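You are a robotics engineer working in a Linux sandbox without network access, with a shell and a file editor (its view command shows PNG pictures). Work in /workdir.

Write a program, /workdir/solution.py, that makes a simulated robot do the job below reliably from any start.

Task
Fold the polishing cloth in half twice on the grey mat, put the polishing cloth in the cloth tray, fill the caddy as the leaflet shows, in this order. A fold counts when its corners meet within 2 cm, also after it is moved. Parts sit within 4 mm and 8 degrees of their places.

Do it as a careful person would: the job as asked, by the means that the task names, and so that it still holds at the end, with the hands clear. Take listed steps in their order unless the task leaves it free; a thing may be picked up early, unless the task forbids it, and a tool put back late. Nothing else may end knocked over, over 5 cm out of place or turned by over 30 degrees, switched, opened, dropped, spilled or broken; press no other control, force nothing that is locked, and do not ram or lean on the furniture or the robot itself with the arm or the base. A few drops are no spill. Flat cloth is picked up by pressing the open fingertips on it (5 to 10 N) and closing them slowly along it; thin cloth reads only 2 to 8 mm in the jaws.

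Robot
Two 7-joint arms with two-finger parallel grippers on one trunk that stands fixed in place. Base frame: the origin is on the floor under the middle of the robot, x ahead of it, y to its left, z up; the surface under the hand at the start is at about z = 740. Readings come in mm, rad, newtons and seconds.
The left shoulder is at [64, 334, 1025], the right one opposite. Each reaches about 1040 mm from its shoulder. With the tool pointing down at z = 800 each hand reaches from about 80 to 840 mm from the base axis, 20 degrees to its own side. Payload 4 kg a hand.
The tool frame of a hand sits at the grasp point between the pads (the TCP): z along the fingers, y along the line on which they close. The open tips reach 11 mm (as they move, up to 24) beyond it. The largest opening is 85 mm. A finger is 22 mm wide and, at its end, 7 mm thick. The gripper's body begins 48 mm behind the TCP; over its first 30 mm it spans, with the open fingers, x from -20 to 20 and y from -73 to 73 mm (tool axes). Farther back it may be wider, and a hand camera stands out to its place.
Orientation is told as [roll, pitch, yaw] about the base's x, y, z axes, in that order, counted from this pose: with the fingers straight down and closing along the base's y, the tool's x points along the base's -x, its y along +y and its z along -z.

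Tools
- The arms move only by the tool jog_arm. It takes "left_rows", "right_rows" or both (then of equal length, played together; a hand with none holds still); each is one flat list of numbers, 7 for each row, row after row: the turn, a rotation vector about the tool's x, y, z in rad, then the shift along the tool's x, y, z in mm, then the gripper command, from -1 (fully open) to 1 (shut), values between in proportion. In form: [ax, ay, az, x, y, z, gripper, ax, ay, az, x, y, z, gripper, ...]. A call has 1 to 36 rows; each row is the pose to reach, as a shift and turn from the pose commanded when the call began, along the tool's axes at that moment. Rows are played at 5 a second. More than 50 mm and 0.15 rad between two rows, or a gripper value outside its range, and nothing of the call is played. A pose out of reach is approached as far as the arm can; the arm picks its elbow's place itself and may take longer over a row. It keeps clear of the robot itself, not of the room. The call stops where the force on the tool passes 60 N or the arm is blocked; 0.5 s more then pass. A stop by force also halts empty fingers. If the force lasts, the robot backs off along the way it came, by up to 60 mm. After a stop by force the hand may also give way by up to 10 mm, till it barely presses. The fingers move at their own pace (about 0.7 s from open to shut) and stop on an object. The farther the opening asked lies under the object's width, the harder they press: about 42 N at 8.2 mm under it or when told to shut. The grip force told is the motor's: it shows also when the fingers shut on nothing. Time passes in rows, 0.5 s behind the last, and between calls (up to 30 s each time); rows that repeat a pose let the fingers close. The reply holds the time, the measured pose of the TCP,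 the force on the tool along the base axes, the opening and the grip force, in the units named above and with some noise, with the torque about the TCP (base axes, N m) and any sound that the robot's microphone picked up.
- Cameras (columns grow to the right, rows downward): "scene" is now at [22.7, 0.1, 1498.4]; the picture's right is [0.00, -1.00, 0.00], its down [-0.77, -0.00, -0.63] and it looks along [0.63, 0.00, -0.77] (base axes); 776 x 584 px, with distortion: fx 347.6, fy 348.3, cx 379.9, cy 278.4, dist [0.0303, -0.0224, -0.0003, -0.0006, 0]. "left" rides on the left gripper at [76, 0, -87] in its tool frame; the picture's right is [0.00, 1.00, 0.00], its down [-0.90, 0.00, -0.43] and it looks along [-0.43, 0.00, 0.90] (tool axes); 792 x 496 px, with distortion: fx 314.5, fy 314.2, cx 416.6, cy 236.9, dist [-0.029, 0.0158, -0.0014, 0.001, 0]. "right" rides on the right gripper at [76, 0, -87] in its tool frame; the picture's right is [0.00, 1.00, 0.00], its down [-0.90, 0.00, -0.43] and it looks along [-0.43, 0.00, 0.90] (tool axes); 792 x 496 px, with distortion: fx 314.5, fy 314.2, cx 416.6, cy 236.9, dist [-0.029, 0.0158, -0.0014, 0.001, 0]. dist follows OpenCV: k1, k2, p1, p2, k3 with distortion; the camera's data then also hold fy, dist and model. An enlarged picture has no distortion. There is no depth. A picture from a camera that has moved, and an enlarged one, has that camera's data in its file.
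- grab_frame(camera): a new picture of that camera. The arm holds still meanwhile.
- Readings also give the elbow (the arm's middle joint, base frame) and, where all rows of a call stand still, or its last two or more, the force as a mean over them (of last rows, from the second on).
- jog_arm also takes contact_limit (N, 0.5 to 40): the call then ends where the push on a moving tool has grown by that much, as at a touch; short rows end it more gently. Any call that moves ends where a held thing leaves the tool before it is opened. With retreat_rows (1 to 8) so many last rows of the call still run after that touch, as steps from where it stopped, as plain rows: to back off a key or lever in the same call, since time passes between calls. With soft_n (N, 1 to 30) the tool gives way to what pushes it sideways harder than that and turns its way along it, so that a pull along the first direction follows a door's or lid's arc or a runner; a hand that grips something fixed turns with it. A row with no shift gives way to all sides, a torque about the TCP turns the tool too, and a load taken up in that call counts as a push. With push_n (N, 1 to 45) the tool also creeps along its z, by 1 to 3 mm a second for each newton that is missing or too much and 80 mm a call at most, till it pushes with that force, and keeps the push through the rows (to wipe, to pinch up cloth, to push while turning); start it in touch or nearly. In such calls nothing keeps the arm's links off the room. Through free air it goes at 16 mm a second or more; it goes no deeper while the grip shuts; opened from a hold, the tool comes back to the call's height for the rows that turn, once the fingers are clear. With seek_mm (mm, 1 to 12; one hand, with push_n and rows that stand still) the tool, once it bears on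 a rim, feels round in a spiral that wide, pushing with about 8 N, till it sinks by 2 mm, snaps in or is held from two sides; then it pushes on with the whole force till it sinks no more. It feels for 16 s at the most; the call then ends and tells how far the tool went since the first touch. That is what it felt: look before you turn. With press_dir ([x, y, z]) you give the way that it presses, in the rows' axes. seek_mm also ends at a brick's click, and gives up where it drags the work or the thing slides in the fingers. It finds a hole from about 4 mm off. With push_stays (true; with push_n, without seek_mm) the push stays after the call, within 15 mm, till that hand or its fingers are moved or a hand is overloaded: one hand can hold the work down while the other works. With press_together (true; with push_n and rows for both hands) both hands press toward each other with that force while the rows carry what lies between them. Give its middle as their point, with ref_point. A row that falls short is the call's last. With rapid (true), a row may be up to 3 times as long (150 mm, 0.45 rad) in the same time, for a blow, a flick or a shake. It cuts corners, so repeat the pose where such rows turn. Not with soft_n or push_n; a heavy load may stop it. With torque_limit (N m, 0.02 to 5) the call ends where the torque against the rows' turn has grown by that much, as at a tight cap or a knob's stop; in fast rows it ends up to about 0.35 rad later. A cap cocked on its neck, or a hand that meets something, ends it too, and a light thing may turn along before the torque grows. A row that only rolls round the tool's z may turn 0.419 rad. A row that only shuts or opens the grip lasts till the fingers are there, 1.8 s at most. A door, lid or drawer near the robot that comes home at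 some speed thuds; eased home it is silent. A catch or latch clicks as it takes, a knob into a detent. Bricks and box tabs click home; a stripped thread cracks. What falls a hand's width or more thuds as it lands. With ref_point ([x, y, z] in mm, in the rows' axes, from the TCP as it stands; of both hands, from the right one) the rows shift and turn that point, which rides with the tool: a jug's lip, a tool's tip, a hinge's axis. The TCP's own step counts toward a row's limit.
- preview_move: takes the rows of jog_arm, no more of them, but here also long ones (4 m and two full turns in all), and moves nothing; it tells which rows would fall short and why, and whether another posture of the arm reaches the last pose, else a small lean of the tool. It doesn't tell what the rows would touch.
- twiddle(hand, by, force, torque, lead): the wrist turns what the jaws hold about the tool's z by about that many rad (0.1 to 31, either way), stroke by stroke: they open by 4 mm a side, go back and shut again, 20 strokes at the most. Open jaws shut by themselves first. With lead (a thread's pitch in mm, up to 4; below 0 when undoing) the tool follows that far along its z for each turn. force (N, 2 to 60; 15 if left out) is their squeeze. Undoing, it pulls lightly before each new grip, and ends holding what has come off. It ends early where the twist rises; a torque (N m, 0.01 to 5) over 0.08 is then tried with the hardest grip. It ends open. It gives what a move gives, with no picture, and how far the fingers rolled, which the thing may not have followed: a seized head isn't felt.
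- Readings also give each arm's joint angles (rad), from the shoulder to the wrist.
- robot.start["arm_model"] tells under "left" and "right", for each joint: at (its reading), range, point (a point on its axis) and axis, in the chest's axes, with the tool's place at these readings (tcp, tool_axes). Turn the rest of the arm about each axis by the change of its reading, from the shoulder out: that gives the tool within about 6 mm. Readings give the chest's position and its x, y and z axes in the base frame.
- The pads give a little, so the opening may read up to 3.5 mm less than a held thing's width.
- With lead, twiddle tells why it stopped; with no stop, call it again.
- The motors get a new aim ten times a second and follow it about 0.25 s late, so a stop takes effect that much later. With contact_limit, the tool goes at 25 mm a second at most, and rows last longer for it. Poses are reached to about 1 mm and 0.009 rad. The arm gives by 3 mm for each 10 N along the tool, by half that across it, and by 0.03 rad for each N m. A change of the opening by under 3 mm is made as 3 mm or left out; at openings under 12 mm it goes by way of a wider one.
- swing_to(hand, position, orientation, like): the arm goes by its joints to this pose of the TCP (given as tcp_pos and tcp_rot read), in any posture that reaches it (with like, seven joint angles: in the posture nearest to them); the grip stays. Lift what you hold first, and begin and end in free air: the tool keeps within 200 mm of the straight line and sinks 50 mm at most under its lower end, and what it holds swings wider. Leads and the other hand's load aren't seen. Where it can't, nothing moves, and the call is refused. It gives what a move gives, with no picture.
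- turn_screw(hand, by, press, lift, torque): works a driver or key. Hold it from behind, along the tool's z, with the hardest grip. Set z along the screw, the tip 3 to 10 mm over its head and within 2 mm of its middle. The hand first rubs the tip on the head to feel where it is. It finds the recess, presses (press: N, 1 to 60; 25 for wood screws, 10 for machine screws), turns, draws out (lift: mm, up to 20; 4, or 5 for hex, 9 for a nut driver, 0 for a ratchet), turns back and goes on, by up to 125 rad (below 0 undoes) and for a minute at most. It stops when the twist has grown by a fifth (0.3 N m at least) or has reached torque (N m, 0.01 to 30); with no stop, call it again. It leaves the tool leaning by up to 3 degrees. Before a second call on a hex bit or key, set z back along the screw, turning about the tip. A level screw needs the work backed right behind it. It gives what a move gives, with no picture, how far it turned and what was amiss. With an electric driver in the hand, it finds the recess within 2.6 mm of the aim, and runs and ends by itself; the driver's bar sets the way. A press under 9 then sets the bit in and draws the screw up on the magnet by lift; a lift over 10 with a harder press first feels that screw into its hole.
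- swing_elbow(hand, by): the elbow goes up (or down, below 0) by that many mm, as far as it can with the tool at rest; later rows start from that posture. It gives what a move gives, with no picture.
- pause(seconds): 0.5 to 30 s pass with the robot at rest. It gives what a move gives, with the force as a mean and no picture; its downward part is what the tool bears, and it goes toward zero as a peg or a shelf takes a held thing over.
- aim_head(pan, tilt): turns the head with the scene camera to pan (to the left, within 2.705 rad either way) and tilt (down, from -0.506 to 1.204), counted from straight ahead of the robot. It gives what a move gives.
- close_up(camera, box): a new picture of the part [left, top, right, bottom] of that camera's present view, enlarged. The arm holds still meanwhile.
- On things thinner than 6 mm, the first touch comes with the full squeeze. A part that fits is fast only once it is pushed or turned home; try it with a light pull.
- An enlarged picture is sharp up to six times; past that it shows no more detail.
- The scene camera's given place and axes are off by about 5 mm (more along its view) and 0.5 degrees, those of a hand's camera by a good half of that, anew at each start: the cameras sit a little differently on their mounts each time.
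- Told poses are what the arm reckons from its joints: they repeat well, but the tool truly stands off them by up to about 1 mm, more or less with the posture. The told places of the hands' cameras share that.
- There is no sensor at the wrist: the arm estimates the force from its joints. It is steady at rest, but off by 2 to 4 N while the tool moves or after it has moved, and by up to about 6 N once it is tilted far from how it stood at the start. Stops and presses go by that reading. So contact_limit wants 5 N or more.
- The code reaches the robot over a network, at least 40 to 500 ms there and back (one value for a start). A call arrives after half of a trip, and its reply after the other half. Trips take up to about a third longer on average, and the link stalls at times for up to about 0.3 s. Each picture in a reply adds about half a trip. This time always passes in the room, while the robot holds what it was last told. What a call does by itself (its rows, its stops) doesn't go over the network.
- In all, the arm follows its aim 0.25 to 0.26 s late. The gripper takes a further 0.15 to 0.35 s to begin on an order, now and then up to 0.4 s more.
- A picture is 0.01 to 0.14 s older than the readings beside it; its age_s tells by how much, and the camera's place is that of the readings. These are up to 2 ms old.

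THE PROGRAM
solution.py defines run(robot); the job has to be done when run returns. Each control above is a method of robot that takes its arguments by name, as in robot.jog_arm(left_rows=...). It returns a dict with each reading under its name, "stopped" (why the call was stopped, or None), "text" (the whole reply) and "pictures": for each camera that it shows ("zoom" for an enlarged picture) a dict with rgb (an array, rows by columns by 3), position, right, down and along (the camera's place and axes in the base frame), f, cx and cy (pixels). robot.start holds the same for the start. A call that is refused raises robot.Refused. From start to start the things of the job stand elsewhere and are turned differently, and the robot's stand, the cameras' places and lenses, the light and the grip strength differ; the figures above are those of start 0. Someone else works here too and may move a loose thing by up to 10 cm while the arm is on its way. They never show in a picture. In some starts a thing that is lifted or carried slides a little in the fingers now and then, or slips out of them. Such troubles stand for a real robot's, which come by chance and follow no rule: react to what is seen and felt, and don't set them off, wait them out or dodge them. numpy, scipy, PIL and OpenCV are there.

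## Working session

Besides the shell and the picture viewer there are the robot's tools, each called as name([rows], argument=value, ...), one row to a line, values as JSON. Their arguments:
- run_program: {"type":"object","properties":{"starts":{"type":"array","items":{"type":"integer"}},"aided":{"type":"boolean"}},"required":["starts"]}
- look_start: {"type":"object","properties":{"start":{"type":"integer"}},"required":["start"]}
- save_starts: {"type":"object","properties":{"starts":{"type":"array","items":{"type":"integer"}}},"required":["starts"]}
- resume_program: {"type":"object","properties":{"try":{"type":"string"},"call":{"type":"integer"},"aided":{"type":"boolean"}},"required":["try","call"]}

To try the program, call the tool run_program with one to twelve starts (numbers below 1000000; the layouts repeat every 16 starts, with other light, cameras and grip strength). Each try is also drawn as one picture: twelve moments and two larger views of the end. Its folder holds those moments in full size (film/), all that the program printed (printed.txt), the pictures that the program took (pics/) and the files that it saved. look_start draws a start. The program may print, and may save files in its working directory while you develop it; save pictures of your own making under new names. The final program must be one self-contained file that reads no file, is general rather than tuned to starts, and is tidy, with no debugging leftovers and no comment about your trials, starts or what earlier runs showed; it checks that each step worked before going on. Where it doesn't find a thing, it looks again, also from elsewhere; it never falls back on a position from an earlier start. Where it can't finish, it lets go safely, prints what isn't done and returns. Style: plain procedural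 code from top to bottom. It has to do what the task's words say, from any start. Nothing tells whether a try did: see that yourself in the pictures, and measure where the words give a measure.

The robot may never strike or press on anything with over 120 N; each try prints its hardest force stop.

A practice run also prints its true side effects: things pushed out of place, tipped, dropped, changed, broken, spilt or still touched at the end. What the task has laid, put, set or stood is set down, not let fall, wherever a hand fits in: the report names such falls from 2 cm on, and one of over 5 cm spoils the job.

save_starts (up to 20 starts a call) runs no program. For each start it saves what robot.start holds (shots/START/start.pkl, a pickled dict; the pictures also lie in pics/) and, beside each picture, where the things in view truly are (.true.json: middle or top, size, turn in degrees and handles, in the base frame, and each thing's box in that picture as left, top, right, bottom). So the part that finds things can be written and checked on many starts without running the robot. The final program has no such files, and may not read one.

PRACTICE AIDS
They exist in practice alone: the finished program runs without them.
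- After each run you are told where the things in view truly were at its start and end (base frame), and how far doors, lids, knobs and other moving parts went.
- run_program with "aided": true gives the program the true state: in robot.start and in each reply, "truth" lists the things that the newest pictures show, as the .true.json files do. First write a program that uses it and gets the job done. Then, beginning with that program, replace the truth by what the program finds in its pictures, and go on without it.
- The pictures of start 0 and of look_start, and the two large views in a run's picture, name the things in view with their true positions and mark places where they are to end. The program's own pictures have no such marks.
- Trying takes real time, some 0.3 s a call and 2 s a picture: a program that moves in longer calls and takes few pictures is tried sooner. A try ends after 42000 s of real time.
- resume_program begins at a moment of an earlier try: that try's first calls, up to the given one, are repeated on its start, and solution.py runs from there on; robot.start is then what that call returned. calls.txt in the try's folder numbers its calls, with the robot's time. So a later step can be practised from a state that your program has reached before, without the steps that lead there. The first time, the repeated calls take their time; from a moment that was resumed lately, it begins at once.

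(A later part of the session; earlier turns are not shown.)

run_program(starts=[645,660,679,696,716,733,751,761,779,798,806,816], aided=true)

```text
start 645: the program ran to its end; ended at 238 s after 117 calls; force stops 0; side effects: none; picture: runs/017_start645/film.png
truly, at the start (base frame, mm): polishing cloth middle [625.0, -4.0, 758.0], its own corners [[704.0, 17.0, 750.0], [672.0, -60.0, 741.0], [512.0, -16.0, 741.0], [623.0, 120.0, 741.0]], 24% lying open; grey mat top [748.0, -35.0, 740.0], turned -90.0 degrees; tray top [618.0, 300.0, 744.0], turned -90.0 degrees; four-hole caddy middle [684.0, -239.0, 754.0], turned -132.0 degrees; cleaner bottle middle [594.0, -427.0, 796.0], turned -114.0 degrees; dust blower middle [781.0, -407.0, 804.0], turned -48.0 degrees; swab tube middle [467.0, -383.0, 782.0], turned 51.0 degrees; lens brush middle [528.0, -268.0, 748.0], turned 121.0 degrees; cloth tray middle [618.0, 300.0, 751.0], turned -90.0 degrees
truly, at the end (base frame, mm): polishing cloth middle [594.0, -20.0, 743.0], its own corners [[639.0, 125.0, 750.0], [670.0, -157.0, 742.0], [458.0, -181.0, 741.0], [451.0, 106.0, 741.0]], 80% lying open; grey mat top [748.0, -35.0, 740.0], turned -90.0 degrees; tray top [618.0, 300.0, 744.0], turned -90.0 degrees; four-hole caddy middle [705.0, -259.0, 754.0], turned -132.0 degrees; cleaner bottle middle [594.0, -427.0, 796.0], turned -114.0 degrees; dust blower middle [781.0, -407.0, 804.0], turned -48.0 degrees; swab tube middle [467.0, -383.0, 782.0], turned 51.0 degrees; lens brush middle [528.0, -268.0, 748.0], turned 121.0 degrees; cloth tray middle [618.0, 300.0, 751.0], turned -90.0 degrees; caddy leaflet middle [913.0, -127.0, 873.0], turned -94.0 degrees; scrap tray middle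 [688.0, 530.0, 754.0], turned -90.0 degrees
gave up cloth the cloth's corners won't lie flat

start 660: the program ran to its end; ended at 173 s after 78 calls; force stops 0; side effects: none; picture: runs/017_start660/film.png
truly, at the start (base frame, mm): polishing cloth middle [616.0, -192.0, 761.0], its own corners [[698.0, -164.0, 752.0], [664.0, -240.0, 741.0], [502.0, -212.0, 741.0], [618.0, -86.0, 741.0]], 24% lying open; grey mat top [798.0, -135.0, 740.0], turned -90.0 degrees; tray top [668.0, 200.0, 744.0], turned -90.0 degrees; four-hole caddy middle [624.0, -451.0, 754.0], turned 1.0 degrees; cleaner bottle middle [797.0, -432.0, 796.0], turned -145.0 degrees; dust blower middle [705.0, -439.0, 804.0], turned -94.0 degrees; swab tube middle [510.0, -555.0, 782.0], turned -35.0 degrees; lens brush middle [530.0, -341.0, 748.0], turned 62.0 degrees; cloth tray middle [668.0, 200.0, 751.0], turned -90.0 degrees
truly, at the end (base frame, mm): polishing cloth middle [716.0, -58.0, 757.0], its own corners [[613.0, -115.0, 741.0], [705.0, -154.0, 741.0], [818.0, -74.0, 741.0], [610.0, 24.0, 741.0]], 31% lying open; grey mat top [798.0, -135.0, 740.0], turned -90.0 degrees; tray top [668.0, 200.0, 744.0], turned -90.0 degrees; four-hole caddy middle [624.0, -451.0, 754.0], turned 1.0 degrees; cleaner bottle middle [797.0, -432.0, 796.0], turned -145.0 degrees; dust blower middle [705.0, -439.0, 804.0], turned -94.0 degrees; swab tube middle [510.0, -555.0, 782.0], turned -35.0 degrees; lens brush middle [515.0, -376.0, 748.0], turned 89.0 degrees; cloth tray middle [668.0, 200.0, 751.0], turned -90.0 degrees; caddy leaflet middle [953.0, -140.0, 873.0], turned -89.0 degrees; scrap tray middle [738.0, 430.0, 754.0], turned -90.0 degrees
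gave up cloth the cloth slipped

start 679: the program ran to its end; ended at 273 s after 145 calls; force stops 0; side effects: none; picture: runs/017_start679/film.png
truly, at the start (base frame, mm): polishing cloth middle [526.0, 1.0, 758.0], its own corners [[611.0, 1.0, 743.0], [557.0, -70.0, 742.0], [436.0, 12.0, 741.0], [528.0, 118.0, 741.0]], 24% lying open; grey mat top [648.0, -35.0, 740.0], turned -90.0 degrees; tray top [518.0, 300.0, 744.0], turned -90.0 degrees; four-hole caddy middle [581.0, -228.0, 754.0], turned 171.0 degrees; cleaner bottle middle [330.0, -181.0, 796.0], turned -71.0 degrees; dust blower middle [566.0, -425.0, 804.0], turned -157.0 degrees; swab tube middle [428.0, -218.0, 782.0], turned -147.0 degrees; lens brush middle [401.0, -381.0, 748.0], turned 116.0 degrees; cloth tray middle [518.0, 300.0, 751.0], turned -90.0 degrees
truly, at the end (base frame, mm): polishing cloth middle [515.0, 306.0, 754.0], its own corners [[454.0, 261.0, 754.0], [475.0, 219.0, 752.0], [418.0, 265.0, 745.0], [443.0, 222.0, 757.0]], 26% lying open; grey mat top [648.0, -35.0, 740.0], turned -90.0 degrees; tray top [518.0, 300.0, 744.0], turned -90.0 degrees; four-hole caddy middle [581.0, -228.0, 754.0], turned 171.0 degrees; cleaner bottle middle [465.0, -314.0, 796.0], turned -71.0 degrees; dust blower middle [566.0, -425.0, 804.0], turned -157.0 degrees; swab tube middle [663.0, -355.0, 782.0], turned -148.0 degrees; lens brush middle [401.0, -381.0, 748.0], turned 116.0 degrees; cloth tray middle [518.0, 300.0, 751.0], turned -90.0 degrees; scrap tray middle [588.0, 530.0, 754.0], turned -90.0 degrees; game controller middle [524.0, 735.0, 751.0], turned -90.0 degrees

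start 696: the program ran to its end; ended at 307 s after 140 calls; force stops 1, the hardest at 60 N; side effects: none; picture: runs/017_start696/film.png
truly, at the start (base frame, mm): polishing cloth middle [412.0, -35.0, 760.0], its own corners [[500.0, -40.0, 747.0], [452.0, -116.0, 741.0], [325.0, -32.0, 741.0], [425.0, 73.0, 741.0]], 24% lying open; grey mat top [598.0, -85.0, 740.0], turned -90.0 degrees; tray top [468.0, 250.0, 744.0], turned -90.0 degrees; four-hole caddy middle [412.0, -268.0, 754.0], turned 171.0 degrees; cleaner bottle middle [476.0, -525.0, 796.0], turned -143.0 degrees; dust blower middle [633.0, -353.0, 804.0], turned -52.0 degrees; swab tube middle [603.0, -209.0, 782.0], turned 22.0 degrees; lens brush middle [318.0, -409.0, 748.0], turned 84.0 degrees; cloth tray middle [468.0, 250.0, 751.0], turned -90.0 degrees; caddy leaflet middle [789.0, -287.0, 873.0], turned -89.0 degrees
truly, at the end (base frame, mm): polishing cloth middle [444.0, -99.0, 743.0], its own corners [[373.0, 49.0, 758.0], [385.0, -242.0, 751.0], [369.0, -242.0, 741.0], [371.0, 55.0, 743.0]], 50% lying open; grey mat top [598.0, -85.0, 740.0], turned -90.0 degrees; tray top [468.0, 250.0, 744.0], turned -90.0 degrees; four-hole caddy middle [410.0, -360.0, 754.0], turned 173.0 degrees; cleaner bottle middle [476.0, -525.0, 796.0], turned -143.0 degrees; dust blower middle [633.0, -353.0, 804.0], turned -52.0 degrees; swab tube middle [534.0, -345.0, 782.0], turned 23.0 degrees; lens brush middle [318.0, -409.0, 748.0], turned 84.0 degrees; cloth tray middle [468.0, 250.0, 751.0], turned -90.0 degrees; caddy leaflet middle [789.0, -287.0, 873.0], turned -89.0 degrees
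gave up cloth a hand was stopped as it carried the cloth

start 716: the program ran to its end; ended at 145 s after 54 calls; force stops 0; side effects: none; picture: runs/017_start716/film.png
truly, at the start (base frame, mm): polishing cloth middle [531.0, -3.0, 763.0], its own corners [[602.0, 21.0, 757.0], [569.0, -65.0, 741.0], [445.0, 12.0, 741.0], [533.0, 108.0, 743.0]], 22% lying open; grey mat top [748.0, -35.0, 740.0], turned -90.0 degrees; tray top [618.0, 300.0, 744.0], turned -90.0 degrees; four-hole caddy middle [708.0, -204.0, 754.0], turned 126.0 degrees; cleaner bottle middle [813.0, -341.0, 796.0], turned -93.0 degrees; dust blower middle [644.0, -396.0, 804.0], turned -154.0 degrees; swab tube middle [471.0, -452.0, 782.0], turned -99.0 degrees; lens brush middle [529.0, -400.0, 748.0], turned 105.0 degrees; cloth tray middle [618.0, 300.0, 751.0], turned -90.0 degrees
truly, at the end (base frame, mm): polishing cloth middle [666.0, -22.0, 753.0], its own corners [[566.0, 0.0, 742.0], [590.0, -96.0, 757.0], [613.0, 20.0, 741.0], [685.0, 139.0, 741.0]], 32% lying open; grey mat top [748.0, -35.0, 740.0], turned -90.0 degrees; tray top [618.0, 300.0, 744.0], turned -90.0 degrees; four-hole caddy middle [708.0, -204.0, 754.0], turned 126.0 degrees; cleaner bottle middle [813.0, -341.0, 796.0], turned -93.0 degrees; dust blower middle [644.0, -396.0, 804.0], turned -154.0 degrees; swab tube middle [471.0, -452.0, 782.0], turned -99.0 degrees; lens brush middle [529.0, -400.0, 748.0], turned 105.0 degrees; cloth tray middle [618.0, 300.0, 751.0], turned -90.0 degrees; caddy leaflet middle [962.0, -232.0, 873.0], turned -87.0 degrees
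gave up cloth the cloth slipped

start 733: the program ran to its end; ended at 188 s after 88 calls; force stops 0; side effects: none; picture: runs/017_start733/film.png
truly, at the start (base frame, mm): polishing cloth middle [519.0, -161.0, 759.0], its own corners [[606.0, -150.0, 752.0], [581.0, -222.0, 742.0], [439.0, -176.0, 741.0], [517.0, -57.0, 742.0]], 24% lying open; grey mat top [698.0, -135.0, 740.0], turned -90.0 degrees; tray top [568.0, 200.0, 744.0], turned -90.0 degrees; four-hole caddy middle [618.0, -433.0, 754.0], turned -78.0 degrees; cleaner bottle middle [652.0, -546.0, 796.0], turned 134.0 degrees; dust blower middle [486.0, -547.0, 804.0], turned -171.0 degrees; swab tube middle [551.0, -285.0, 782.0], turned -48.0 degrees; lens brush middle [405.0, -412.0, 748.0], turned 71.0 degrees; caddy leaflet middle [862.0, -142.0, 873.0], turned -98.0 degrees; cloth tray middle [568.0, 200.0, 751.0], turned -90.0 degrees
truly, at the end (base frame, mm): polishing cloth middle [576.0, -95.0, 746.0], its own corners [[426.0, -224.0, 741.0], [655.0, -256.0, 741.0], [596.0, -13.0, 764.0], [473.0, 75.0, 744.0]], 71% lying open; grey mat top [698.0, -135.0, 740.0], turned -90.0 degrees; tray top [568.0, 200.0, 744.0], turned -90.0 degrees; four-hole caddy middle [618.0, -433.0, 754.0], turned -78.0 degrees; cleaner bottle middle [652.0, -546.0, 796.0], turned 134.0 degrees; dust blower middle [486.0, -547.0, 804.0], turned -171.0 degrees; swab tube middle [475.0, -391.0, 782.0], turned -49.0 degrees; lens brush middle [405.0, -412.0, 748.0], turned 71.0 degrees; cloth tray middle [568.0, 200.0, 751.0], turned -90.0 degrees; scrap tray middle [638.0, 430.0, 754.0], turned -90.0 degrees; caddy leaflet middle [862.0, -142.0, 873.0], turned -98.0 degrees
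gave up cloth a finger met something on its way to the cloth

start 751: the program ran to its end; ended at 270 s after 107 calls; force stops 0; side effects: cl tray was pushed out of place; picture: runs/017_start751/film.png
truly, at the start (base frame, mm): polishing cloth middle [548.0, -62.0, 758.0], its own corners [[627.0, -19.0, 746.0], [628.0, -106.0, 741.0], [474.0, -89.0, 741.0], [516.0, 40.0, 743.0]], 24% lying open; grey mat top [698.0, -35.0, 740.0], turned -90.0 degrees; tray top [568.0, 300.0, 744.0], turned -90.0 degrees; four-hole caddy middle [602.0, -316.0, 754.0], turned -89.0 degrees; cleaner bottle middle [510.0, -247.0, 796.0], turned -87.0 degrees; dust blower middle [711.0, -158.0, 804.0], turned -52.0 degrees; swab tube middle [657.0, -406.0, 782.0], turned 143.0 degrees; lens brush middle [438.0, -262.0, 748.0], turned 96.0 degrees; cloth tray middle [568.0, 300.0, 751.0], turned -90.0 degrees
truly, at the end (base frame, mm): polishing cloth middle [544.0, -16.0, 742.0], its own corners [[694.0, -159.0, 741.0], [398.0, -164.0, 748.0], [397.0, 131.0, 741.0], [665.0, 133.0, 752.0]], 90% lying open; grey mat top [698.0, -35.0, 740.0], turned -90.0 degrees; tray top [524.0, 186.0, 746.0], turned -1.0 degrees; four-hole caddy middle [602.0, -316.0, 754.0], turned -89.0 degrees; cleaner bottle middle [392.0, -388.0, 796.0], turned -84.0 degrees; dust blower middle [570.0, -429.0, 804.0], turned -82.0 degrees; swab tube middle [657.0, -406.0, 782.0], turned 143.0 degrees; lens brush middle [438.0, -262.0, 748.0], turned 96.0 degrees; cloth tray middle [524.0, 186.0, 753.0], turned -1.0 degrees; scrap tray middle [638.0, 530.0, 754.0], turned -90.0 degrees
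gave up cloth the cloth doesn't lie flat

start 761: the program ran to its end; ended at 189 s after 82 calls; force stops 0; side effects: none; picture: runs/017_start761/film.png
truly, at the start (base frame, mm): polishing cloth middle [455.0, 22.0, 759.0], its own corners [[541.0, 63.0, 747.0], [518.0, -21.0, 741.0], [366.0, -10.0, 741.0], [432.0, 128.0, 745.0]], 27% lying open; grey mat top [648.0, -35.0, 740.0], turned -90.0 degrees; tray top [518.0, 300.0, 744.0], turned -90.0 degrees; four-hole caddy middle [509.0, -289.0, 754.0], turned 20.0 degrees; cleaner bottle middle [670.0, -252.0, 796.0], turned 63.0 degrees; dust blower middle [672.0, -358.0, 804.0], turned -29.0 degrees; swab tube middle [361.0, -166.0, 782.0], turned 105.0 degrees; lens brush middle [385.0, -339.0, 748.0], turned 96.0 degrees; cloth tray middle [518.0, 300.0, 751.0], turned -90.0 degrees
truly, at the end (base frame, mm): polishing cloth middle [463.0, -102.0, 755.0], its own corners [[425.0, -161.0, 741.0], [603.0, -174.0, 741.0], [441.0, -191.0, 753.0], [430.0, -69.0, 741.0]], 31% lying open; grey mat top [648.0, -35.0, 740.0], turned -90.0 degrees; tray top [518.0, 300.0, 744.0], turned -90.0 degrees; four-hole caddy middle [509.0, -289.0, 754.0], turned 20.0 degrees; cleaner bottle middle [606.0, -298.0, 796.0], turned 63.0 degrees; dust blower middle [672.0, -358.0, 804.0], turned -29.0 degrees; swab tube middle [444.0, -357.0, 782.0], turned 105.0 degrees; lens brush middle [385.0, -339.0, 748.0], turned 96.0 degrees; cloth tray middle [518.0, 300.0, 751.0], turned -90.0 degrees; caddy leaflet middle [835.0, -119.0, 873.0], turned -94.0 degrees; scrap tray middle [588.0, 530.0, 754.0], turned -90.0 degrees
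gave up cloth the cloth slipped

start 779: the program ran to its end; ended at 211 s after 105 calls; force stops 0; side effects: none; picture: runs/017_start779/film.png
truly, at the start (base frame, mm): polishing cloth middle [580.0, -143.0, 759.0], its own corners [[667.0, -138.0, 748.0], [622.0, -206.0, 741.0], [493.0, -136.0, 741.0], [590.0, -27.0, 741.0]], 23% lying open; grey mat top [748.0, -85.0, 740.0], turned -90.0 degrees; tray top [618.0, 250.0, 744.0], turned -90.0 degrees; four-hole caddy middle [676.0, -361.0, 754.0], turned 83.0 degrees; cleaner bottle middle [447.0, -476.0, 796.0], turned 16.0 degrees; dust blower middle [660.0, -467.0, 804.0], turned 33.0 degrees; swab tube middle [569.0, -499.0, 782.0], turned -175.0 degrees; lens brush middle [504.0, -390.0, 748.0], turned 84.0 degrees; cloth tray middle [618.0, 250.0, 751.0], turned -90.0 degrees
truly, at the end (base frame, mm): polishing cloth middle [498.0, -159.0, 746.0], its own corners [[519.0, -123.0, 748.0], [441.0, -231.0, 745.0], [410.0, -223.0, 741.0], [418.0, -228.0, 760.0]], 28% lying open; grey mat top [748.0, -85.0, 740.0], turned -90.0 degrees; tray top [618.0, 250.0, 744.0], turned -90.0 degrees; four-hole caddy middle [676.0, -361.0, 754.0], turned 83.0 degrees; cleaner bottle middle [447.0, -476.0, 796.0], turned 16.0 degrees; dust blower middle [660.0, -467.0, 804.0], turned 33.0 degrees; swab tube middle [569.0, -499.0, 782.0], turned -175.0 degrees; lens brush middle [504.0, -390.0, 748.0], turned 84.0 degrees; cloth tray middle [618.0, 250.0, 751.0], turned -90.0 degrees; scrap tray middle [688.0, 480.0, 754.0], turned -90.0 degrees
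gave up cloth bad fold 2

start 798: the program ran to its end; ended at 368 s after 174 calls; force stops 0; side effects: none; picture: runs/017_start798/film.png
truly, at the start (base frame, mm): polishing cloth middle [563.0, -33.0, 759.0], its own corners [[649.0, -15.0, 743.0], [618.0, -108.0, 742.0], [484.0, -33.0, 741.0], [527.0, 87.0, 741.0]], 28% lying open; grey mat top [698.0, -85.0, 740.0], turned -90.0 degrees; tray top [568.0, 250.0, 744.0], turned -90.0 degrees; four-hole caddy middle [666.0, -343.0, 754.0], turned 112.0 degrees; cleaner bottle middle [579.0, -508.0, 796.0], turned 113.0 degrees; dust blower middle [503.0, -362.0, 804.0], turned 32.0 degrees; swab tube middle [458.0, -501.0, 782.0], turned 83.0 degrees; lens brush middle [427.0, -301.0, 748.0], turned 107.0 degrees; cloth tray middle [568.0, 250.0, 751.0], turned -90.0 degrees
truly, at the end (base frame, mm): polishing cloth middle [567.0, 244.0, 751.0], its own corners [[493.0, 169.0, 759.0], [488.0, 198.0, 754.0], [481.0, 183.0, 748.0], [526.0, 216.0, 773.0]], 25% lying open; grey mat top [698.0, -85.0, 740.0], turned -90.0 degrees; tray top [568.0, 250.0, 744.0], turned -90.0 degrees; four-hole caddy middle [666.0, -343.0, 754.0], turned 112.0 degrees; cleaner bottle middle [579.0, -508.0, 796.0], turned 113.0 degrees; dust blower middle [503.0, -362.0, 804.0], turned 32.0 degrees; swab tube middle [458.0, -501.0, 782.0], turned 83.0 degrees; lens brush middle [417.0, -325.0, 748.0], turned 90.0 degrees; cloth tray middle [568.0, 250.0, 751.0], turned -90.0 degrees; scrap tray middle [638.0, 480.0, 754.0], turned -90.0 degrees; game controller middle [574.0, 685.0, 751.0], turned -90.0 degrees; controller faceplate middle [598.0, 685.0, 761.0], turned -90.0 degrees

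start 806: the program ran to its end; ended at 296 s after 158 calls; force stops 0; side effects: none; picture: runs/017_start806/film.png
truly, at the start (base frame, mm): polishing cloth middle [527.0, -50.0, 759.0], its own corners [[617.0, -13.0, 744.0], [589.0, -94.0, 741.0], [423.0, -75.0, 741.0], [511.0, 58.0, 742.0]], 27% lying open; grey mat top [648.0, -35.0, 740.0], turned -90.0 degrees; tray top [518.0, 300.0, 744.0], turned -90.0 degrees; four-hole caddy middle [543.0, -305.0, 754.0], turned -98.0 degrees; cleaner bottle middle [731.0, -423.0, 796.0], turned 19.0 degrees; dust blower middle [376.0, -82.0, 804.0], turned -70.0 degrees; swab tube middle [631.0, -100.0, 782.0], turned -140.0 degrees; lens brush middle [364.0, -304.0, 748.0], turned 113.0 degrees; cloth tray middle [518.0, 300.0, 751.0], turned -90.0 degrees
truly, at the end (base frame, mm): polishing cloth middle [513.0, 294.0, 750.0], its own corners [[442.0, 238.0, 759.0], [432.0, 225.0, 748.0], [431.0, 225.0, 750.0], [451.0, 218.0, 756.0]], 25% lying open; grey mat top [648.0, -35.0, 740.0], turned -90.0 degrees; tray top [518.0, 300.0, 744.0], turned -90.0 degrees; four-hole caddy middle [543.0, -305.0, 754.0], turned -98.0 degrees; cleaner bottle middle [731.0, -423.0, 796.0], turned 19.0 degrees; dust blower middle [462.0, -412.0, 804.0], turned -130.0 degrees; swab tube middle [683.0, -373.0, 782.0], turned -140.0 degrees; lens brush middle [364.0, -304.0, 748.0], turned 113.0 degrees; cloth tray middle [518.0, 300.0, 751.0], turned -90.0 degrees; scrap tray middle [588.0, 530.0, 754.0], turned -90.0 degrees; controller faceplate middle [548.0, 735.0, 761.0], turned -90.0 degrees; game controller middle [524.0, 735.0, 751.0], turned -90.0 degrees

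start 816: the program ran to its end; ended at 118 s after 54 calls; force stops 0; side effects: none; picture: runs/017_start816/film.png
truly, at the start (base frame, mm): polishing cloth middle [626.0, -17.0, 757.0], its own corners [[721.0, -24.0, 747.0], [672.0, -97.0, 741.0], [537.0, -4.0, 741.0], [664.0, 80.0, 741.0]], 26% lying open; grey mat top [748.0, -35.0, 740.0], turned -90.0 degrees; tray top [618.0, 300.0, 744.0], turned -90.0 degrees; four-hole caddy middle [623.0, -223.0, 754.0], turned 147.0 degrees; cleaner bottle middle [901.0, -445.0, 796.0], turned 73.0 degrees; dust blower middle [618.0, -462.0, 804.0], turned 132.0 degrees; swab tube middle [542.0, -399.0, 782.0], turned 159.0 degrees; lens brush middle [465.0, -322.0, 748.0], turned 77.0 degrees
truly, at the end (base frame, mm): polishing cloth middle [631.0, -2.0, 750.0], its own corners [[538.0, 94.0, 752.0], [554.0, -176.0, 741.0], [656.0, 19.0, 743.0], [754.0, 161.0, 751.0]], 44% lying open; grey mat top [748.0, -35.0, 740.0], turned -90.0 degrees; tray top [618.0, 300.0, 744.0], turned -90.0 degrees; four-hole caddy middle [623.0, -223.0, 754.0], turned 147.0 degrees; cleaner bottle middle [901.0, -445.0, 796.0], turned 73.0 degrees; dust blower middle [618.0, -462.0, 804.0], turned 132.0 degrees; swab tube middle [542.0, -399.0, 782.0], turned 159.0 degrees; lens brush middle [465.0, -322.0, 748.0], turned 77.0 degrees; cloth tray middle [618.0, 300.0, 751.0], turned -90.0 degrees; caddy leaflet middle [927.0, -130.0, 873.0], turned -87.0 degrees
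gave up cloth the cloth slipped
```

run_program(starts=[832,833,834,835,836,838,839,842,843,845,846,847], aided=true)

```text
start 832: the program ran to its end; ended at 299 s after 120 calls; force stops 0; side effects: none; picture: runs/018_start832/film.png
truly, at the start (base frame, mm): polishing cloth middle [626.0, -17.0, 757.0], its own corners [[721.0, -24.0, 747.0], [672.0, -97.0, 741.0], [537.0, -4.0, 741.0], [664.0, 80.0, 741.0]], 26% lying open; grey mat top [748.0, -35.0, 740.0], turned -90.0 degrees; tray top [618.0, 300.0, 744.0], turned -90.0 degrees; four-hole caddy middle [623.0, -223.0, 754.0], turned 147.0 degrees; cleaner bottle middle [901.0, -445.0, 796.0], turned 73.0 degrees; dust blower middle [618.0, -462.0, 804.0], turned 132.0 degrees; swab tube middle [542.0, -399.0, 782.0], turned 159.0 degrees; lens brush middle [465.0, -322.0, 748.0], turned 77.0 degrees; cloth tray middle [618.0, 300.0, 751.0], turned -90.0 degrees
truly, at the end (base frame, mm): polishing cloth middle [622.0, 296.0, 770.0], its own corners [[638.0, 355.0, 745.0], [655.0, 217.0, 750.0], [530.0, 272.0, 745.0], [638.0, 358.0, 745.0]], 18% lying open; grey mat top [748.0, -35.0, 740.0], turned -90.0 degrees; tray top [618.0, 300.0, 744.0], turned -90.0 degrees; four-hole caddy middle [623.0, -223.0, 754.0], turned 147.0 degrees; cleaner bottle middle [581.0, -288.0, 801.0], turned 73.0 degrees; dust blower middle [612.0, -239.0, 809.0], turned 132.0 degrees; swab tube middle [644.0, -191.0, 787.0], turned -157.0 degrees; lens brush middle [668.0, -153.0, 807.0], turned -75.0 degrees; cloth tray middle [618.0, 300.0, 751.0], turned -90.0 degrees

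start 833: the program ran to its end; ended at 275 s after 137 calls; force stops 0; side effects: none; picture: runs/018_start833/film.png
truly, at the start (base frame, mm): polishing cloth middle [484.0, -39.0, 759.0], its own corners [[577.0, -45.0, 747.0], [541.0, -118.0, 747.0], [396.0, -44.0, 741.0], [453.0, 78.0, 741.0]], 27% lying open; grey mat top [648.0, -35.0, 740.0], turned -90.0 degrees; tray top [518.0, 300.0, 744.0], turned -90.0 degrees; four-hole caddy middle [572.0, -216.0, 754.0], turned -157.0 degrees; cleaner bottle middle [709.0, -330.0, 796.0], turned 71.0 degrees; dust blower middle [333.0, -321.0, 804.0], turned 41.0 degrees; swab tube middle [501.0, -363.0, 782.0], turned 31.0 degrees; lens brush middle [415.0, -286.0, 748.0], turned 94.0 degrees; caddy leaflet middle [819.0, -48.0, 873.0], turned -109.0 degrees; cloth tray middle [518.0, 300.0, 751.0], turned -90.0 degrees
truly, at the end (base frame, mm): polishing cloth middle [527.0, 296.0, 768.0], its own corners [[531.0, 386.0, 745.0], [590.0, 268.0, 747.0], [482.0, 323.0, 750.0], [487.0, 331.0, 745.0]], 22% lying open; grey mat top [648.0, -35.0, 740.0], turned -90.0 degrees; tray top [518.0, 300.0, 744.0], turned -90.0 degrees; four-hole caddy middle [574.0, -214.0, 754.0], turned -157.0 degrees; cleaner bottle middle [604.0, -283.0, 801.0], turned 70.0 degrees; dust blower middle [582.0, -230.0, 809.0], turned 131.0 degrees; swab tube middle [559.0, -180.0, 787.0], turned -29.0 degrees; lens brush middle [541.0, -137.0, 808.0], turned -60.0 degrees; cloth tray middle [518.0, 300.0, 751.0], turned -90.0 degrees; caddy leaflet middle [819.0, -48.0, 873.0], turned -109.0 degrees; scrap tray middle [588.0, 530.0, 754.0], turned -90.0 degrees

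start 834: the program ran to its end; ended at 526 s after 222 calls; force stops 0; side effects: pressed on wallx+ with the arm or base; picture: runs/018_start834/film.png
truly, at the start (base frame, mm): polishing cloth middle [443.0, 14.0, 758.0], its own corners [[539.0, 15.0, 746.0], [496.0, -63.0, 741.0], [356.0, 21.0, 741.0], [477.0, 101.0, 745.0]], 26% lying open; grey mat top [648.0, -35.0, 740.0], turned -90.0 degrees; tray top [518.0, 300.0, 744.0], turned -90.0 degrees; four-hole caddy middle [623.0, -371.0, 754.0], turned -38.0 degrees; cleaner bottle middle [471.0, -281.0, 796.0], turned 3.0 degrees; dust blower middle [493.0, -415.0, 804.0], turned 100.0 degrees; swab tube middle [567.0, -108.0, 782.0], turned -89.0 degrees; lens brush middle [423.0, -219.0, 748.0], turned 91.0 degrees; caddy leaflet middle [827.0, -75.0, 873.0], turned -89.0 degrees; cloth tray middle [518.0, 300.0, 751.0], turned -90.0 degrees
truly, at the end (base frame, mm): polishing cloth middle [522.0, 291.0, 771.0], its own corners [[518.0, 333.0, 745.0], [550.0, 261.0, 748.0], [481.0, 293.0, 745.0], [509.0, 340.0, 745.0]], 20% lying open; grey mat top [648.0, -35.0, 740.0], turned -90.0 degrees; tray top [518.0, 300.0, 744.0], turned -90.0 degrees; four-hole caddy middle [624.0, -371.0, 754.0], turned -38.0 degrees; cleaner bottle middle [671.0, -311.0, 801.0], turned 3.0 degrees; dust blower middle [525.0, -282.0, 766.0], turned -121.0 degrees; swab tube middle [601.0, -401.0, 787.0], turned -87.0 degrees; lens brush middle [572.0, -437.0, 808.0], turned -106.0 degrees; cloth tray middle [518.0, 300.0, 751.0], turned -90.0 degrees; caddy leaflet middle [827.0, -75.0, 873.0], turned -89.0 degrees; scrap tray middle [588.0, 530.0, 754.0], turned -90.0 degrees
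gave up dust blower it found no way there; nothing moved

start 835: the program ran to its end; ended at 247 s after 116 calls; force stops 0; side effects: none; picture: runs/018_start835/film.png
truly, at the start (base frame, mm): polishing cloth middle [644.0, -39.0, 760.0], its own corners [[731.0, -46.0, 746.0], [662.0, -112.0, 741.0], [558.0, -4.0, 741.0], [709.0, 45.0, 743.0]], 24% lying open; grey mat top [748.0, -35.0, 740.0], turned -90.0 degrees; tray top [618.0, 300.0, 744.0], turned -90.0 degrees; four-hole caddy middle [679.0, -294.0, 754.0], turned -92.0 degrees; cleaner bottle middle [596.0, -136.0, 796.0], turned -25.0 degrees; dust blower middle [868.0, -440.0, 804.0], turned 87.0 degrees; swab tube middle [712.0, -376.0, 782.0], turned -160.0 degrees; lens brush middle [493.0, -279.0, 748.0], turned 68.0 degrees; cloth tray middle [618.0, 300.0, 751.0], turned -90.0 degrees
truly, at the end (base frame, mm): polishing cloth middle [621.0, 286.0, 769.0], its own corners [[627.0, 319.0, 752.0], [671.0, 219.0, 746.0], [571.0, 294.0, 745.0], [672.0, 340.0, 745.0]], 19% lying open; grey mat top [748.0, -35.0, 740.0], turned -90.0 degrees; tray top [618.0, 300.0, 744.0], turned -90.0 degrees; four-hole caddy middle [680.0, -294.0, 754.0], turned -92.0 degrees; cleaner bottle middle [757.0, -297.0, 801.0], turned -24.0 degrees; dust blower middle [698.0, -293.0, 809.0], turned 117.0 degrees; swab tube middle [643.0, -292.0, 787.0], turned -145.0 degrees; lens brush middle [597.0, -291.0, 808.0], turned -60.0 degrees; cloth tray middle [618.0, 300.0, 751.0], turned -90.0 degrees

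start 836: the program ran to its end; ended at 368 s after 179 calls; force stops 0; side effects: none; picture: runs/018_start836/film.png
truly, at the start (base frame, mm): polishing cloth middle [616.0, -192.0, 761.0], its own corners [[698.0, -164.0, 752.0], [664.0, -240.0, 741.0], [502.0, -212.0, 741.0], [618.0, -86.0, 741.0]], 24% lying open; grey mat top [798.0, -135.0, 740.0], turned -90.0 degrees; tray top [668.0, 200.0, 744.0], turned -90.0 degrees; four-hole caddy middle [624.0, -450.0, 754.0], turned 1.0 degrees; cleaner bottle middle [797.0, -432.0, 796.0], turned -145.0 degrees; dust blower middle [705.0, -439.0, 804.0], turned -94.0 degrees; swab tube middle [510.0, -555.0, 782.0], turned -35.0 degrees; lens brush middle [530.0, -341.0, 748.0], turned 62.0 degrees; cloth tray middle [668.0, 200.0, 751.0], turned -90.0 degrees
truly, at the end (base frame, mm): polishing cloth middle [625.0, -190.0, 769.0], its own corners [[672.0, -138.0, 741.0], [704.0, -246.0, 745.0], [539.0, -204.0, 741.0], [627.0, -137.0, 741.0]], 21% lying open; grey mat top [798.0, -135.0, 740.0], turned -90.0 degrees; tray top [668.0, 200.0, 744.0], turned -90.0 degrees; four-hole caddy middle [624.0, -450.0, 754.0], turned 1.0 degrees; cleaner bottle middle [622.0, -375.0, 801.0], turned -102.0 degrees; dust blower middle [624.0, -432.0, 809.0], turned -124.0 degrees; swab tube middle [625.0, -489.0, 787.0], turned -20.0 degrees; lens brush middle [555.0, -242.0, 748.0], turned -27.0 degrees; caddy leaflet middle [953.0, -140.0, 873.0], turned -89.0 degrees; cloth tray middle [668.0, 200.0, 751.0], turned -90.0 degrees
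gave up lens brush the lens brush is not to be seen

start 838: the program ran to its end; ended at 297 s after 138 calls; force stops 0; side effects: none; picture: runs/018_start838/film.png
truly, at the start (base frame, mm): polishing cloth middle [527.0, -50.0, 759.0], its own corners [[617.0, -13.0, 744.0], [589.0, -94.0, 741.0], [423.0, -75.0, 741.0], [511.0, 58.0, 742.0]], 27% lying open; grey mat top [648.0, -35.0, 740.0], turned -90.0 degrees; tray top [518.0, 300.0, 744.0], turned -90.0 degrees; four-hole caddy middle [543.0, -305.0, 754.0], turned -98.0 degrees; cleaner bottle middle [731.0, -424.0, 796.0], turned 19.0 degrees; dust blower middle [376.0, -82.0, 804.0], turned -70.0 degrees; swab tube middle [631.0, -100.0, 782.0], turned -140.0 degrees; lens brush middle [364.0, -304.0, 748.0], turned 113.0 degrees; cloth tray middle [518.0, 300.0, 751.0], turned -90.0 degrees; caddy leaflet middle [838.0, -124.0, 873.0], turned -102.0 degrees
truly, at the end (base frame, mm): polishing cloth middle [522.0, 297.0, 775.0], its own corners [[567.0, 323.0, 745.0], [610.0, 282.0, 745.0], [457.0, 281.0, 745.0], [534.0, 350.0, 745.0]], 18% lying open; grey mat top [648.0, -35.0, 740.0], turned -90.0 degrees; tray top [518.0, 300.0, 744.0], turned -90.0 degrees; four-hole caddy middle [544.0, -305.0, 754.0], turned -98.0 degrees; cleaner bottle middle [620.0, -314.0, 801.0], turned 19.0 degrees; dust blower middle [563.0, -307.0, 809.0], turned -70.0 degrees; swab tube middle [507.0, -300.0, 787.0], turned -140.0 degrees; lens brush middle [462.0, -294.0, 808.0], turned -89.0 degrees; cloth tray middle [518.0, 300.0, 751.0], turned -90.0 degrees; scrap tray middle [588.0, 530.0, 754.0], turned -90.0 degrees; caddy leaflet middle [838.0, -124.0, 873.0], turned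 -102.0 degrees

start 839: the program ran to its end; ended at 312 s after 144 calls; force stops 0; side effects: none; picture: runs/018_start839/film.png
truly, at the start (base frame, mm): polishing cloth middle [526.0, 1.0, 758.0], its own corners [[611.0, 1.0, 743.0], [557.0, -70.0, 742.0], [436.0, 12.0, 741.0], [528.0, 118.0, 741.0]], 24% lying open; grey mat top [648.0, -35.0, 740.0], turned -90.0 degrees; tray top [518.0, 300.0, 744.0], turned -90.0 degrees; four-hole caddy middle [581.0, -228.0, 754.0], turned 171.0 degrees; cleaner bottle middle [330.0, -181.0, 796.0], turned -71.0 degrees; dust blower middle [566.0, -426.0, 804.0], turned -157.0 degrees; swab tube middle [428.0, -218.0, 782.0], turned -147.0 degrees; lens brush middle [401.0, -381.0, 748.0], turned 116.0 degrees; cloth tray middle [518.0, 300.0, 751.0], turned -90.0 degrees
truly, at the end (base frame, mm): polishing cloth middle [528.0, 284.0, 770.0], its own corners [[551.0, 328.0, 745.0], [580.0, 242.0, 748.0], [447.0, 308.0, 747.0], [519.0, 315.0, 747.0]], 19% lying open; grey mat top [648.0, -35.0, 740.0], turned -90.0 degrees; tray top [518.0, 300.0, 744.0], turned -90.0 degrees; four-hole caddy middle [582.0, -228.0, 754.0], turned 171.0 degrees; cleaner bottle middle [571.0, -302.0, 801.0], turned -69.0 degrees; dust blower middle [579.0, -245.0, 809.0], turned -173.0 degrees; swab tube middle [588.0, -189.0, 787.0], turned -78.0 degrees; lens brush middle [595.0, -145.0, 808.0], turned -135.0 degrees; cloth tray middle [518.0, 300.0, 751.0], turned -90.0 degrees; scrap tray middle [588.0, 530.0, 754.0], turned -90.0 degrees

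start 842: the program ran to its end; ended at 311 s after 139 calls; force stops 0; side effects: none; picture: runs/018_start842/film.png
truly, at the start (base frame, mm): polishing cloth middle [512.0, 8.0, 758.0], its own corners [[602.0, 45.0, 748.0], [571.0, -37.0, 741.0], [412.0, -29.0, 741.0], [502.0, 107.0, 745.0]], 27% lying open; grey mat top [698.0, -35.0, 740.0], turned -90.0 degrees; tray top [568.0, 300.0, 744.0], turned -90.0 degrees; four-hole caddy middle [621.0, -320.0, 754.0], turned -100.0 degrees; cleaner bottle middle [534.0, -412.0, 796.0], turned 64.0 degrees; dust blower middle [741.0, -466.0, 804.0], turned -146.0 degrees; swab tube middle [559.0, -151.0, 782.0], turned 5.0 degrees; lens brush middle [467.0, -383.0, 748.0], turned 84.0 degrees; cloth tray middle [568.0, 300.0, 751.0], turned -90.0 degrees
truly, at the end (base frame, mm): polishing cloth middle [570.0, 298.0, 770.0], its own corners [[550.0, 311.0, 745.0], [595.0, 245.0, 746.0], [512.0, 281.0, 745.0], [564.0, 363.0, 745.0]], 17% lying open; grey mat top [698.0, -35.0, 740.0], turned -90.0 degrees; tray top [568.0, 300.0, 744.0], turned -90.0 degrees; four-hole caddy middle [621.0, -320.0, 754.0], turned -100.0 degrees; cleaner bottle middle [697.0, -333.0, 801.0], turned 78.0 degrees; dust blower middle [639.0, -324.0, 809.0], turned -100.0 degrees; swab tube middle [584.0, -314.0, 787.0], turned 5.0 degrees; lens brush middle [539.0, -306.0, 807.0], turned -45.0 degrees; cloth tray middle [568.0, 300.0, 751.0], turned -90.0 degrees; scrap tray middle [638.0, 530.0, 754.0], turned -90.0 degrees

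start 843: the program ran to its end; ended at 299 s after 122 calls; force stops 0; side effects: none; picture: runs/018_start843/film.png
truly, at the start (base frame, mm): polishing cloth middle [580.0, -143.0, 759.0], its own corners [[667.0, -138.0, 748.0], [622.0, -206.0, 741.0], [493.0, -136.0, 741.0], [590.0, -27.0, 741.0]], 23% lying open; grey mat top [748.0, -85.0, 740.0], turned -90.0 degrees; tray top [618.0, 250.0, 744.0], turned -90.0 degrees; four-hole caddy middle [676.0, -361.0, 754.0], turned 83.0 degrees; cleaner bottle middle [447.0, -476.0, 796.0], turned 16.0 degrees; dust blower middle [660.0, -467.0, 804.0], turned 33.0 degrees; swab tube middle [569.0, -499.0, 782.0], turned -175.0 degrees; lens brush middle [504.0, -390.0, 748.0], turned 84.0 degrees; cloth tray middle [618.0, 250.0, 751.0], turned -90.0 degrees
truly, at the end (base frame, mm): polishing cloth middle [625.0, 248.0, 771.0], its own corners [[644.0, 253.0, 745.0], [641.0, 196.0, 752.0], [576.0, 278.0, 745.0], [611.0, 324.0, 745.0]], 17% lying open; grey mat top [748.0, -85.0, 740.0], turned -90.0 degrees; tray top [618.0, 250.0, 744.0], turned -90.0 degrees; four-hole caddy middle [676.0, -361.0, 754.0], turned 83.0 degrees; cleaner bottle middle [600.0, -351.0, 801.0], turned 18.0 degrees; dust blower middle [659.0, -359.0, 809.0], turned -12.0 degrees; swab tube middle [713.0, -365.0, 787.0], turned -100.0 degrees; lens brush middle [759.0, -372.0, 808.0], turned -90.0 degrees; cloth tray middle [618.0, 250.0, 751.0], turned -90.0 degrees

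start 845: the program ran to its end; ended at 367 s after 147 calls; force stops 0; side effects: none; picture: runs/018_start845/film.png
truly, at the start (base frame, mm): polishing cloth middle [519.0, -161.0, 759.0], its own corners [[606.0, -150.0, 752.0], [581.0, -222.0, 742.0], [439.0, -176.0, 741.0], [517.0, -57.0, 742.0]], 24% lying open; grey mat top [698.0, -135.0, 740.0], turned -90.0 degrees; tray top [568.0, 200.0, 744.0], turned -90.0 degrees; four-hole caddy middle [618.0, -433.0, 754.0], turned -78.0 degrees; cleaner bottle middle [652.0, -546.0, 796.0], turned 134.0 degrees; dust blower middle [486.0, -547.0, 804.0], turned -171.0 degrees; swab tube middle [551.0, -285.0, 782.0], turned -48.0 degrees; lens brush middle [405.0, -412.0, 748.0], turned 71.0 degrees; caddy leaflet middle [862.0, -142.0, 873.0], turned -98.0 degrees; cloth tray middle [568.0, 200.0, 751.0], turned -90.0 degrees
truly, at the end (base frame, mm): polishing cloth middle [573.0, 210.0, 770.0], its own corners [[561.0, 212.0, 752.0], [613.0, 149.0, 745.0], [492.0, 185.0, 745.0], [546.0, 290.0, 745.0]], 18% lying open; grey mat top [698.0, -135.0, 740.0], turned -90.0 degrees; tray top [568.0, 200.0, 744.0], turned -90.0 degrees; four-hole caddy middle [618.0, -433.0, 754.0], turned -78.0 degrees; cleaner bottle middle [693.0, -415.0, 801.0], turned 135.0 degrees; dust blower middle [635.0, -430.0, 809.0], turned -65.0 degrees; swab tube middle [581.0, -442.0, 787.0], turned -49.0 degrees; lens brush middle [536.0, -452.0, 808.0], turned -75.0 degrees; scrap tray middle [638.0, 430.0, 754.0], turned -90.0 degrees; new thumb stick middle [595.0, 612.0, 766.0], turned -90.0 degrees; cloth tray middle [568.0, 200.0, 751.0], turned -90.0 degrees; game controller middle [574.0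, 635.0, 751.0], turned -90.0 degrees; controller faceplate middle [598.0, 635.0, 761.0], turned -90.0 degrees; caddy leaflet middle [862.0, -142.0, 873.0], turned -98.0 degrees; new thumb stick middle [595.0, 658.0, 766.0], turned -90.0 degrees

start 846: the program ran to its end; ended at 300 s after 136 calls; force stops 0; side effects: none; picture: runs/018_start846/film.png
truly, at the start (base frame, mm): polishing cloth middle [563.0, -33.0, 759.0], its own corners [[649.0, -15.0, 743.0], [618.0, -108.0, 742.0], [484.0, -33.0, 741.0], [527.0, 88.0, 741.0]], 28% lying open; grey mat top [698.0, -85.0, 740.0], turned -90.0 degrees; tray top [568.0, 250.0, 744.0], turned -90.0 degrees; four-hole caddy middle [666.0, -342.0, 754.0], turned 112.0 degrees; cleaner bottle middle [579.0, -507.0, 796.0], turned 113.0 degrees; dust blower middle [503.0, -362.0, 804.0], turned 32.0 degrees; swab tube middle [458.0, -501.0, 782.0], turned 83.0 degrees; lens brush middle [427.0, -301.0, 748.0], turned 107.0 degrees; cloth tray middle [568.0, 250.0, 751.0], turned -90.0 degrees
truly, at the end (base frame, mm): polishing cloth middle [575.0, 246.0, 771.0], its own corners [[574.0, 256.0, 745.0], [646.0, 234.0, 749.0], [476.0, 255.0, 745.0], [544.0, 284.0, 745.0]], 21% lying open; grey mat top [698.0, -85.0, 740.0], turned -90.0 degrees; tray top [568.0, 250.0, 744.0], turned -90.0 degrees; four-hole caddy middle [667.0, -342.0, 754.0], turned 112.0 degrees; cleaner bottle middle [597.0, -370.0, 801.0], turned 113.0 degrees; dust blower middle [651.0, -349.0, 809.0], turned -28.0 degrees; swab tube middle [703.0, -328.0, 787.0], turned 38.0 degrees; lens brush middle [746.0, -311.0, 807.0], turned -75.0 degrees; cloth tray middle [568.0, 250.0, 751.0], turned -90.0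 degrees; scrap tray middle [638.0, 480.0, 754.0], turned -90.0 degrees

start 847: the program ran to its end; ended at 398 s after 164 calls; force stops 0; side effects: none; picture: runs/018_start847/film.png
truly, at the start (base frame, mm): polishing cloth middle [548.0, -62.0, 758.0], its own corners [[627.0, -19.0, 746.0], [628.0, -106.0, 741.0], [474.0, -89.0, 741.0], [516.0, 40.0, 743.0]], 24% lying open; grey mat top [698.0, -35.0, 740.0], turned -90.0 degrees; tray top [568.0, 300.0, 744.0], turned -90.0 degrees; four-hole caddy middle [602.0, -316.0, 754.0], turned -89.0 degrees; cleaner bottle middle [510.0, -247.0, 796.0], turned -87.0 degrees; dust blower middle [711.0, -158.0, 804.0], turned -52.0 degrees; swab tube middle [657.0, -406.0, 782.0], turned 143.0 degrees; lens brush middle [438.0, -262.0, 748.0], turned 96.0 degrees; cloth tray middle [568.0, 300.0, 751.0], turned -90.0 degrees; caddy leaflet middle [880.0, -70.0, 873.0], turned -93.0 degrees
truly, at the end (base frame, mm): polishing cloth middle [569.0, 303.0, 774.0], its own corners [[548.0, 333.0, 745.0], [635.0, 321.0, 745.0], [572.0, 300.0, 745.0], [539.0, 364.0, 745.0]], 16% lying open; grey mat top [698.0, -35.0, 740.0], turned -90.0 degrees; tray top [568.0, 300.0, 744.0], turned -90.0 degrees; four-hole caddy middle [603.0, -316.0, 754.0], turned -89.0 degrees; cleaner bottle middle [680.0, -314.0, 801.0], turned -86.0 degrees; dust blower middle [620.0, -315.0, 809.0], turned -37.0 degrees; swab tube middle [565.0, -316.0, 787.0], turned 144.0 degrees; lens brush middle [520.0, -317.0, 808.0], turned -45.0 degrees; cloth tray middle [568.0, 300.0, 751.0], turned -90.0 degrees; caddy leaflet middle [880.0, -70.0, 873.0], turned -93.0 degrees; scrap tray middle [638.0, 530.0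, 754.0], turned -90.0 degrees
```

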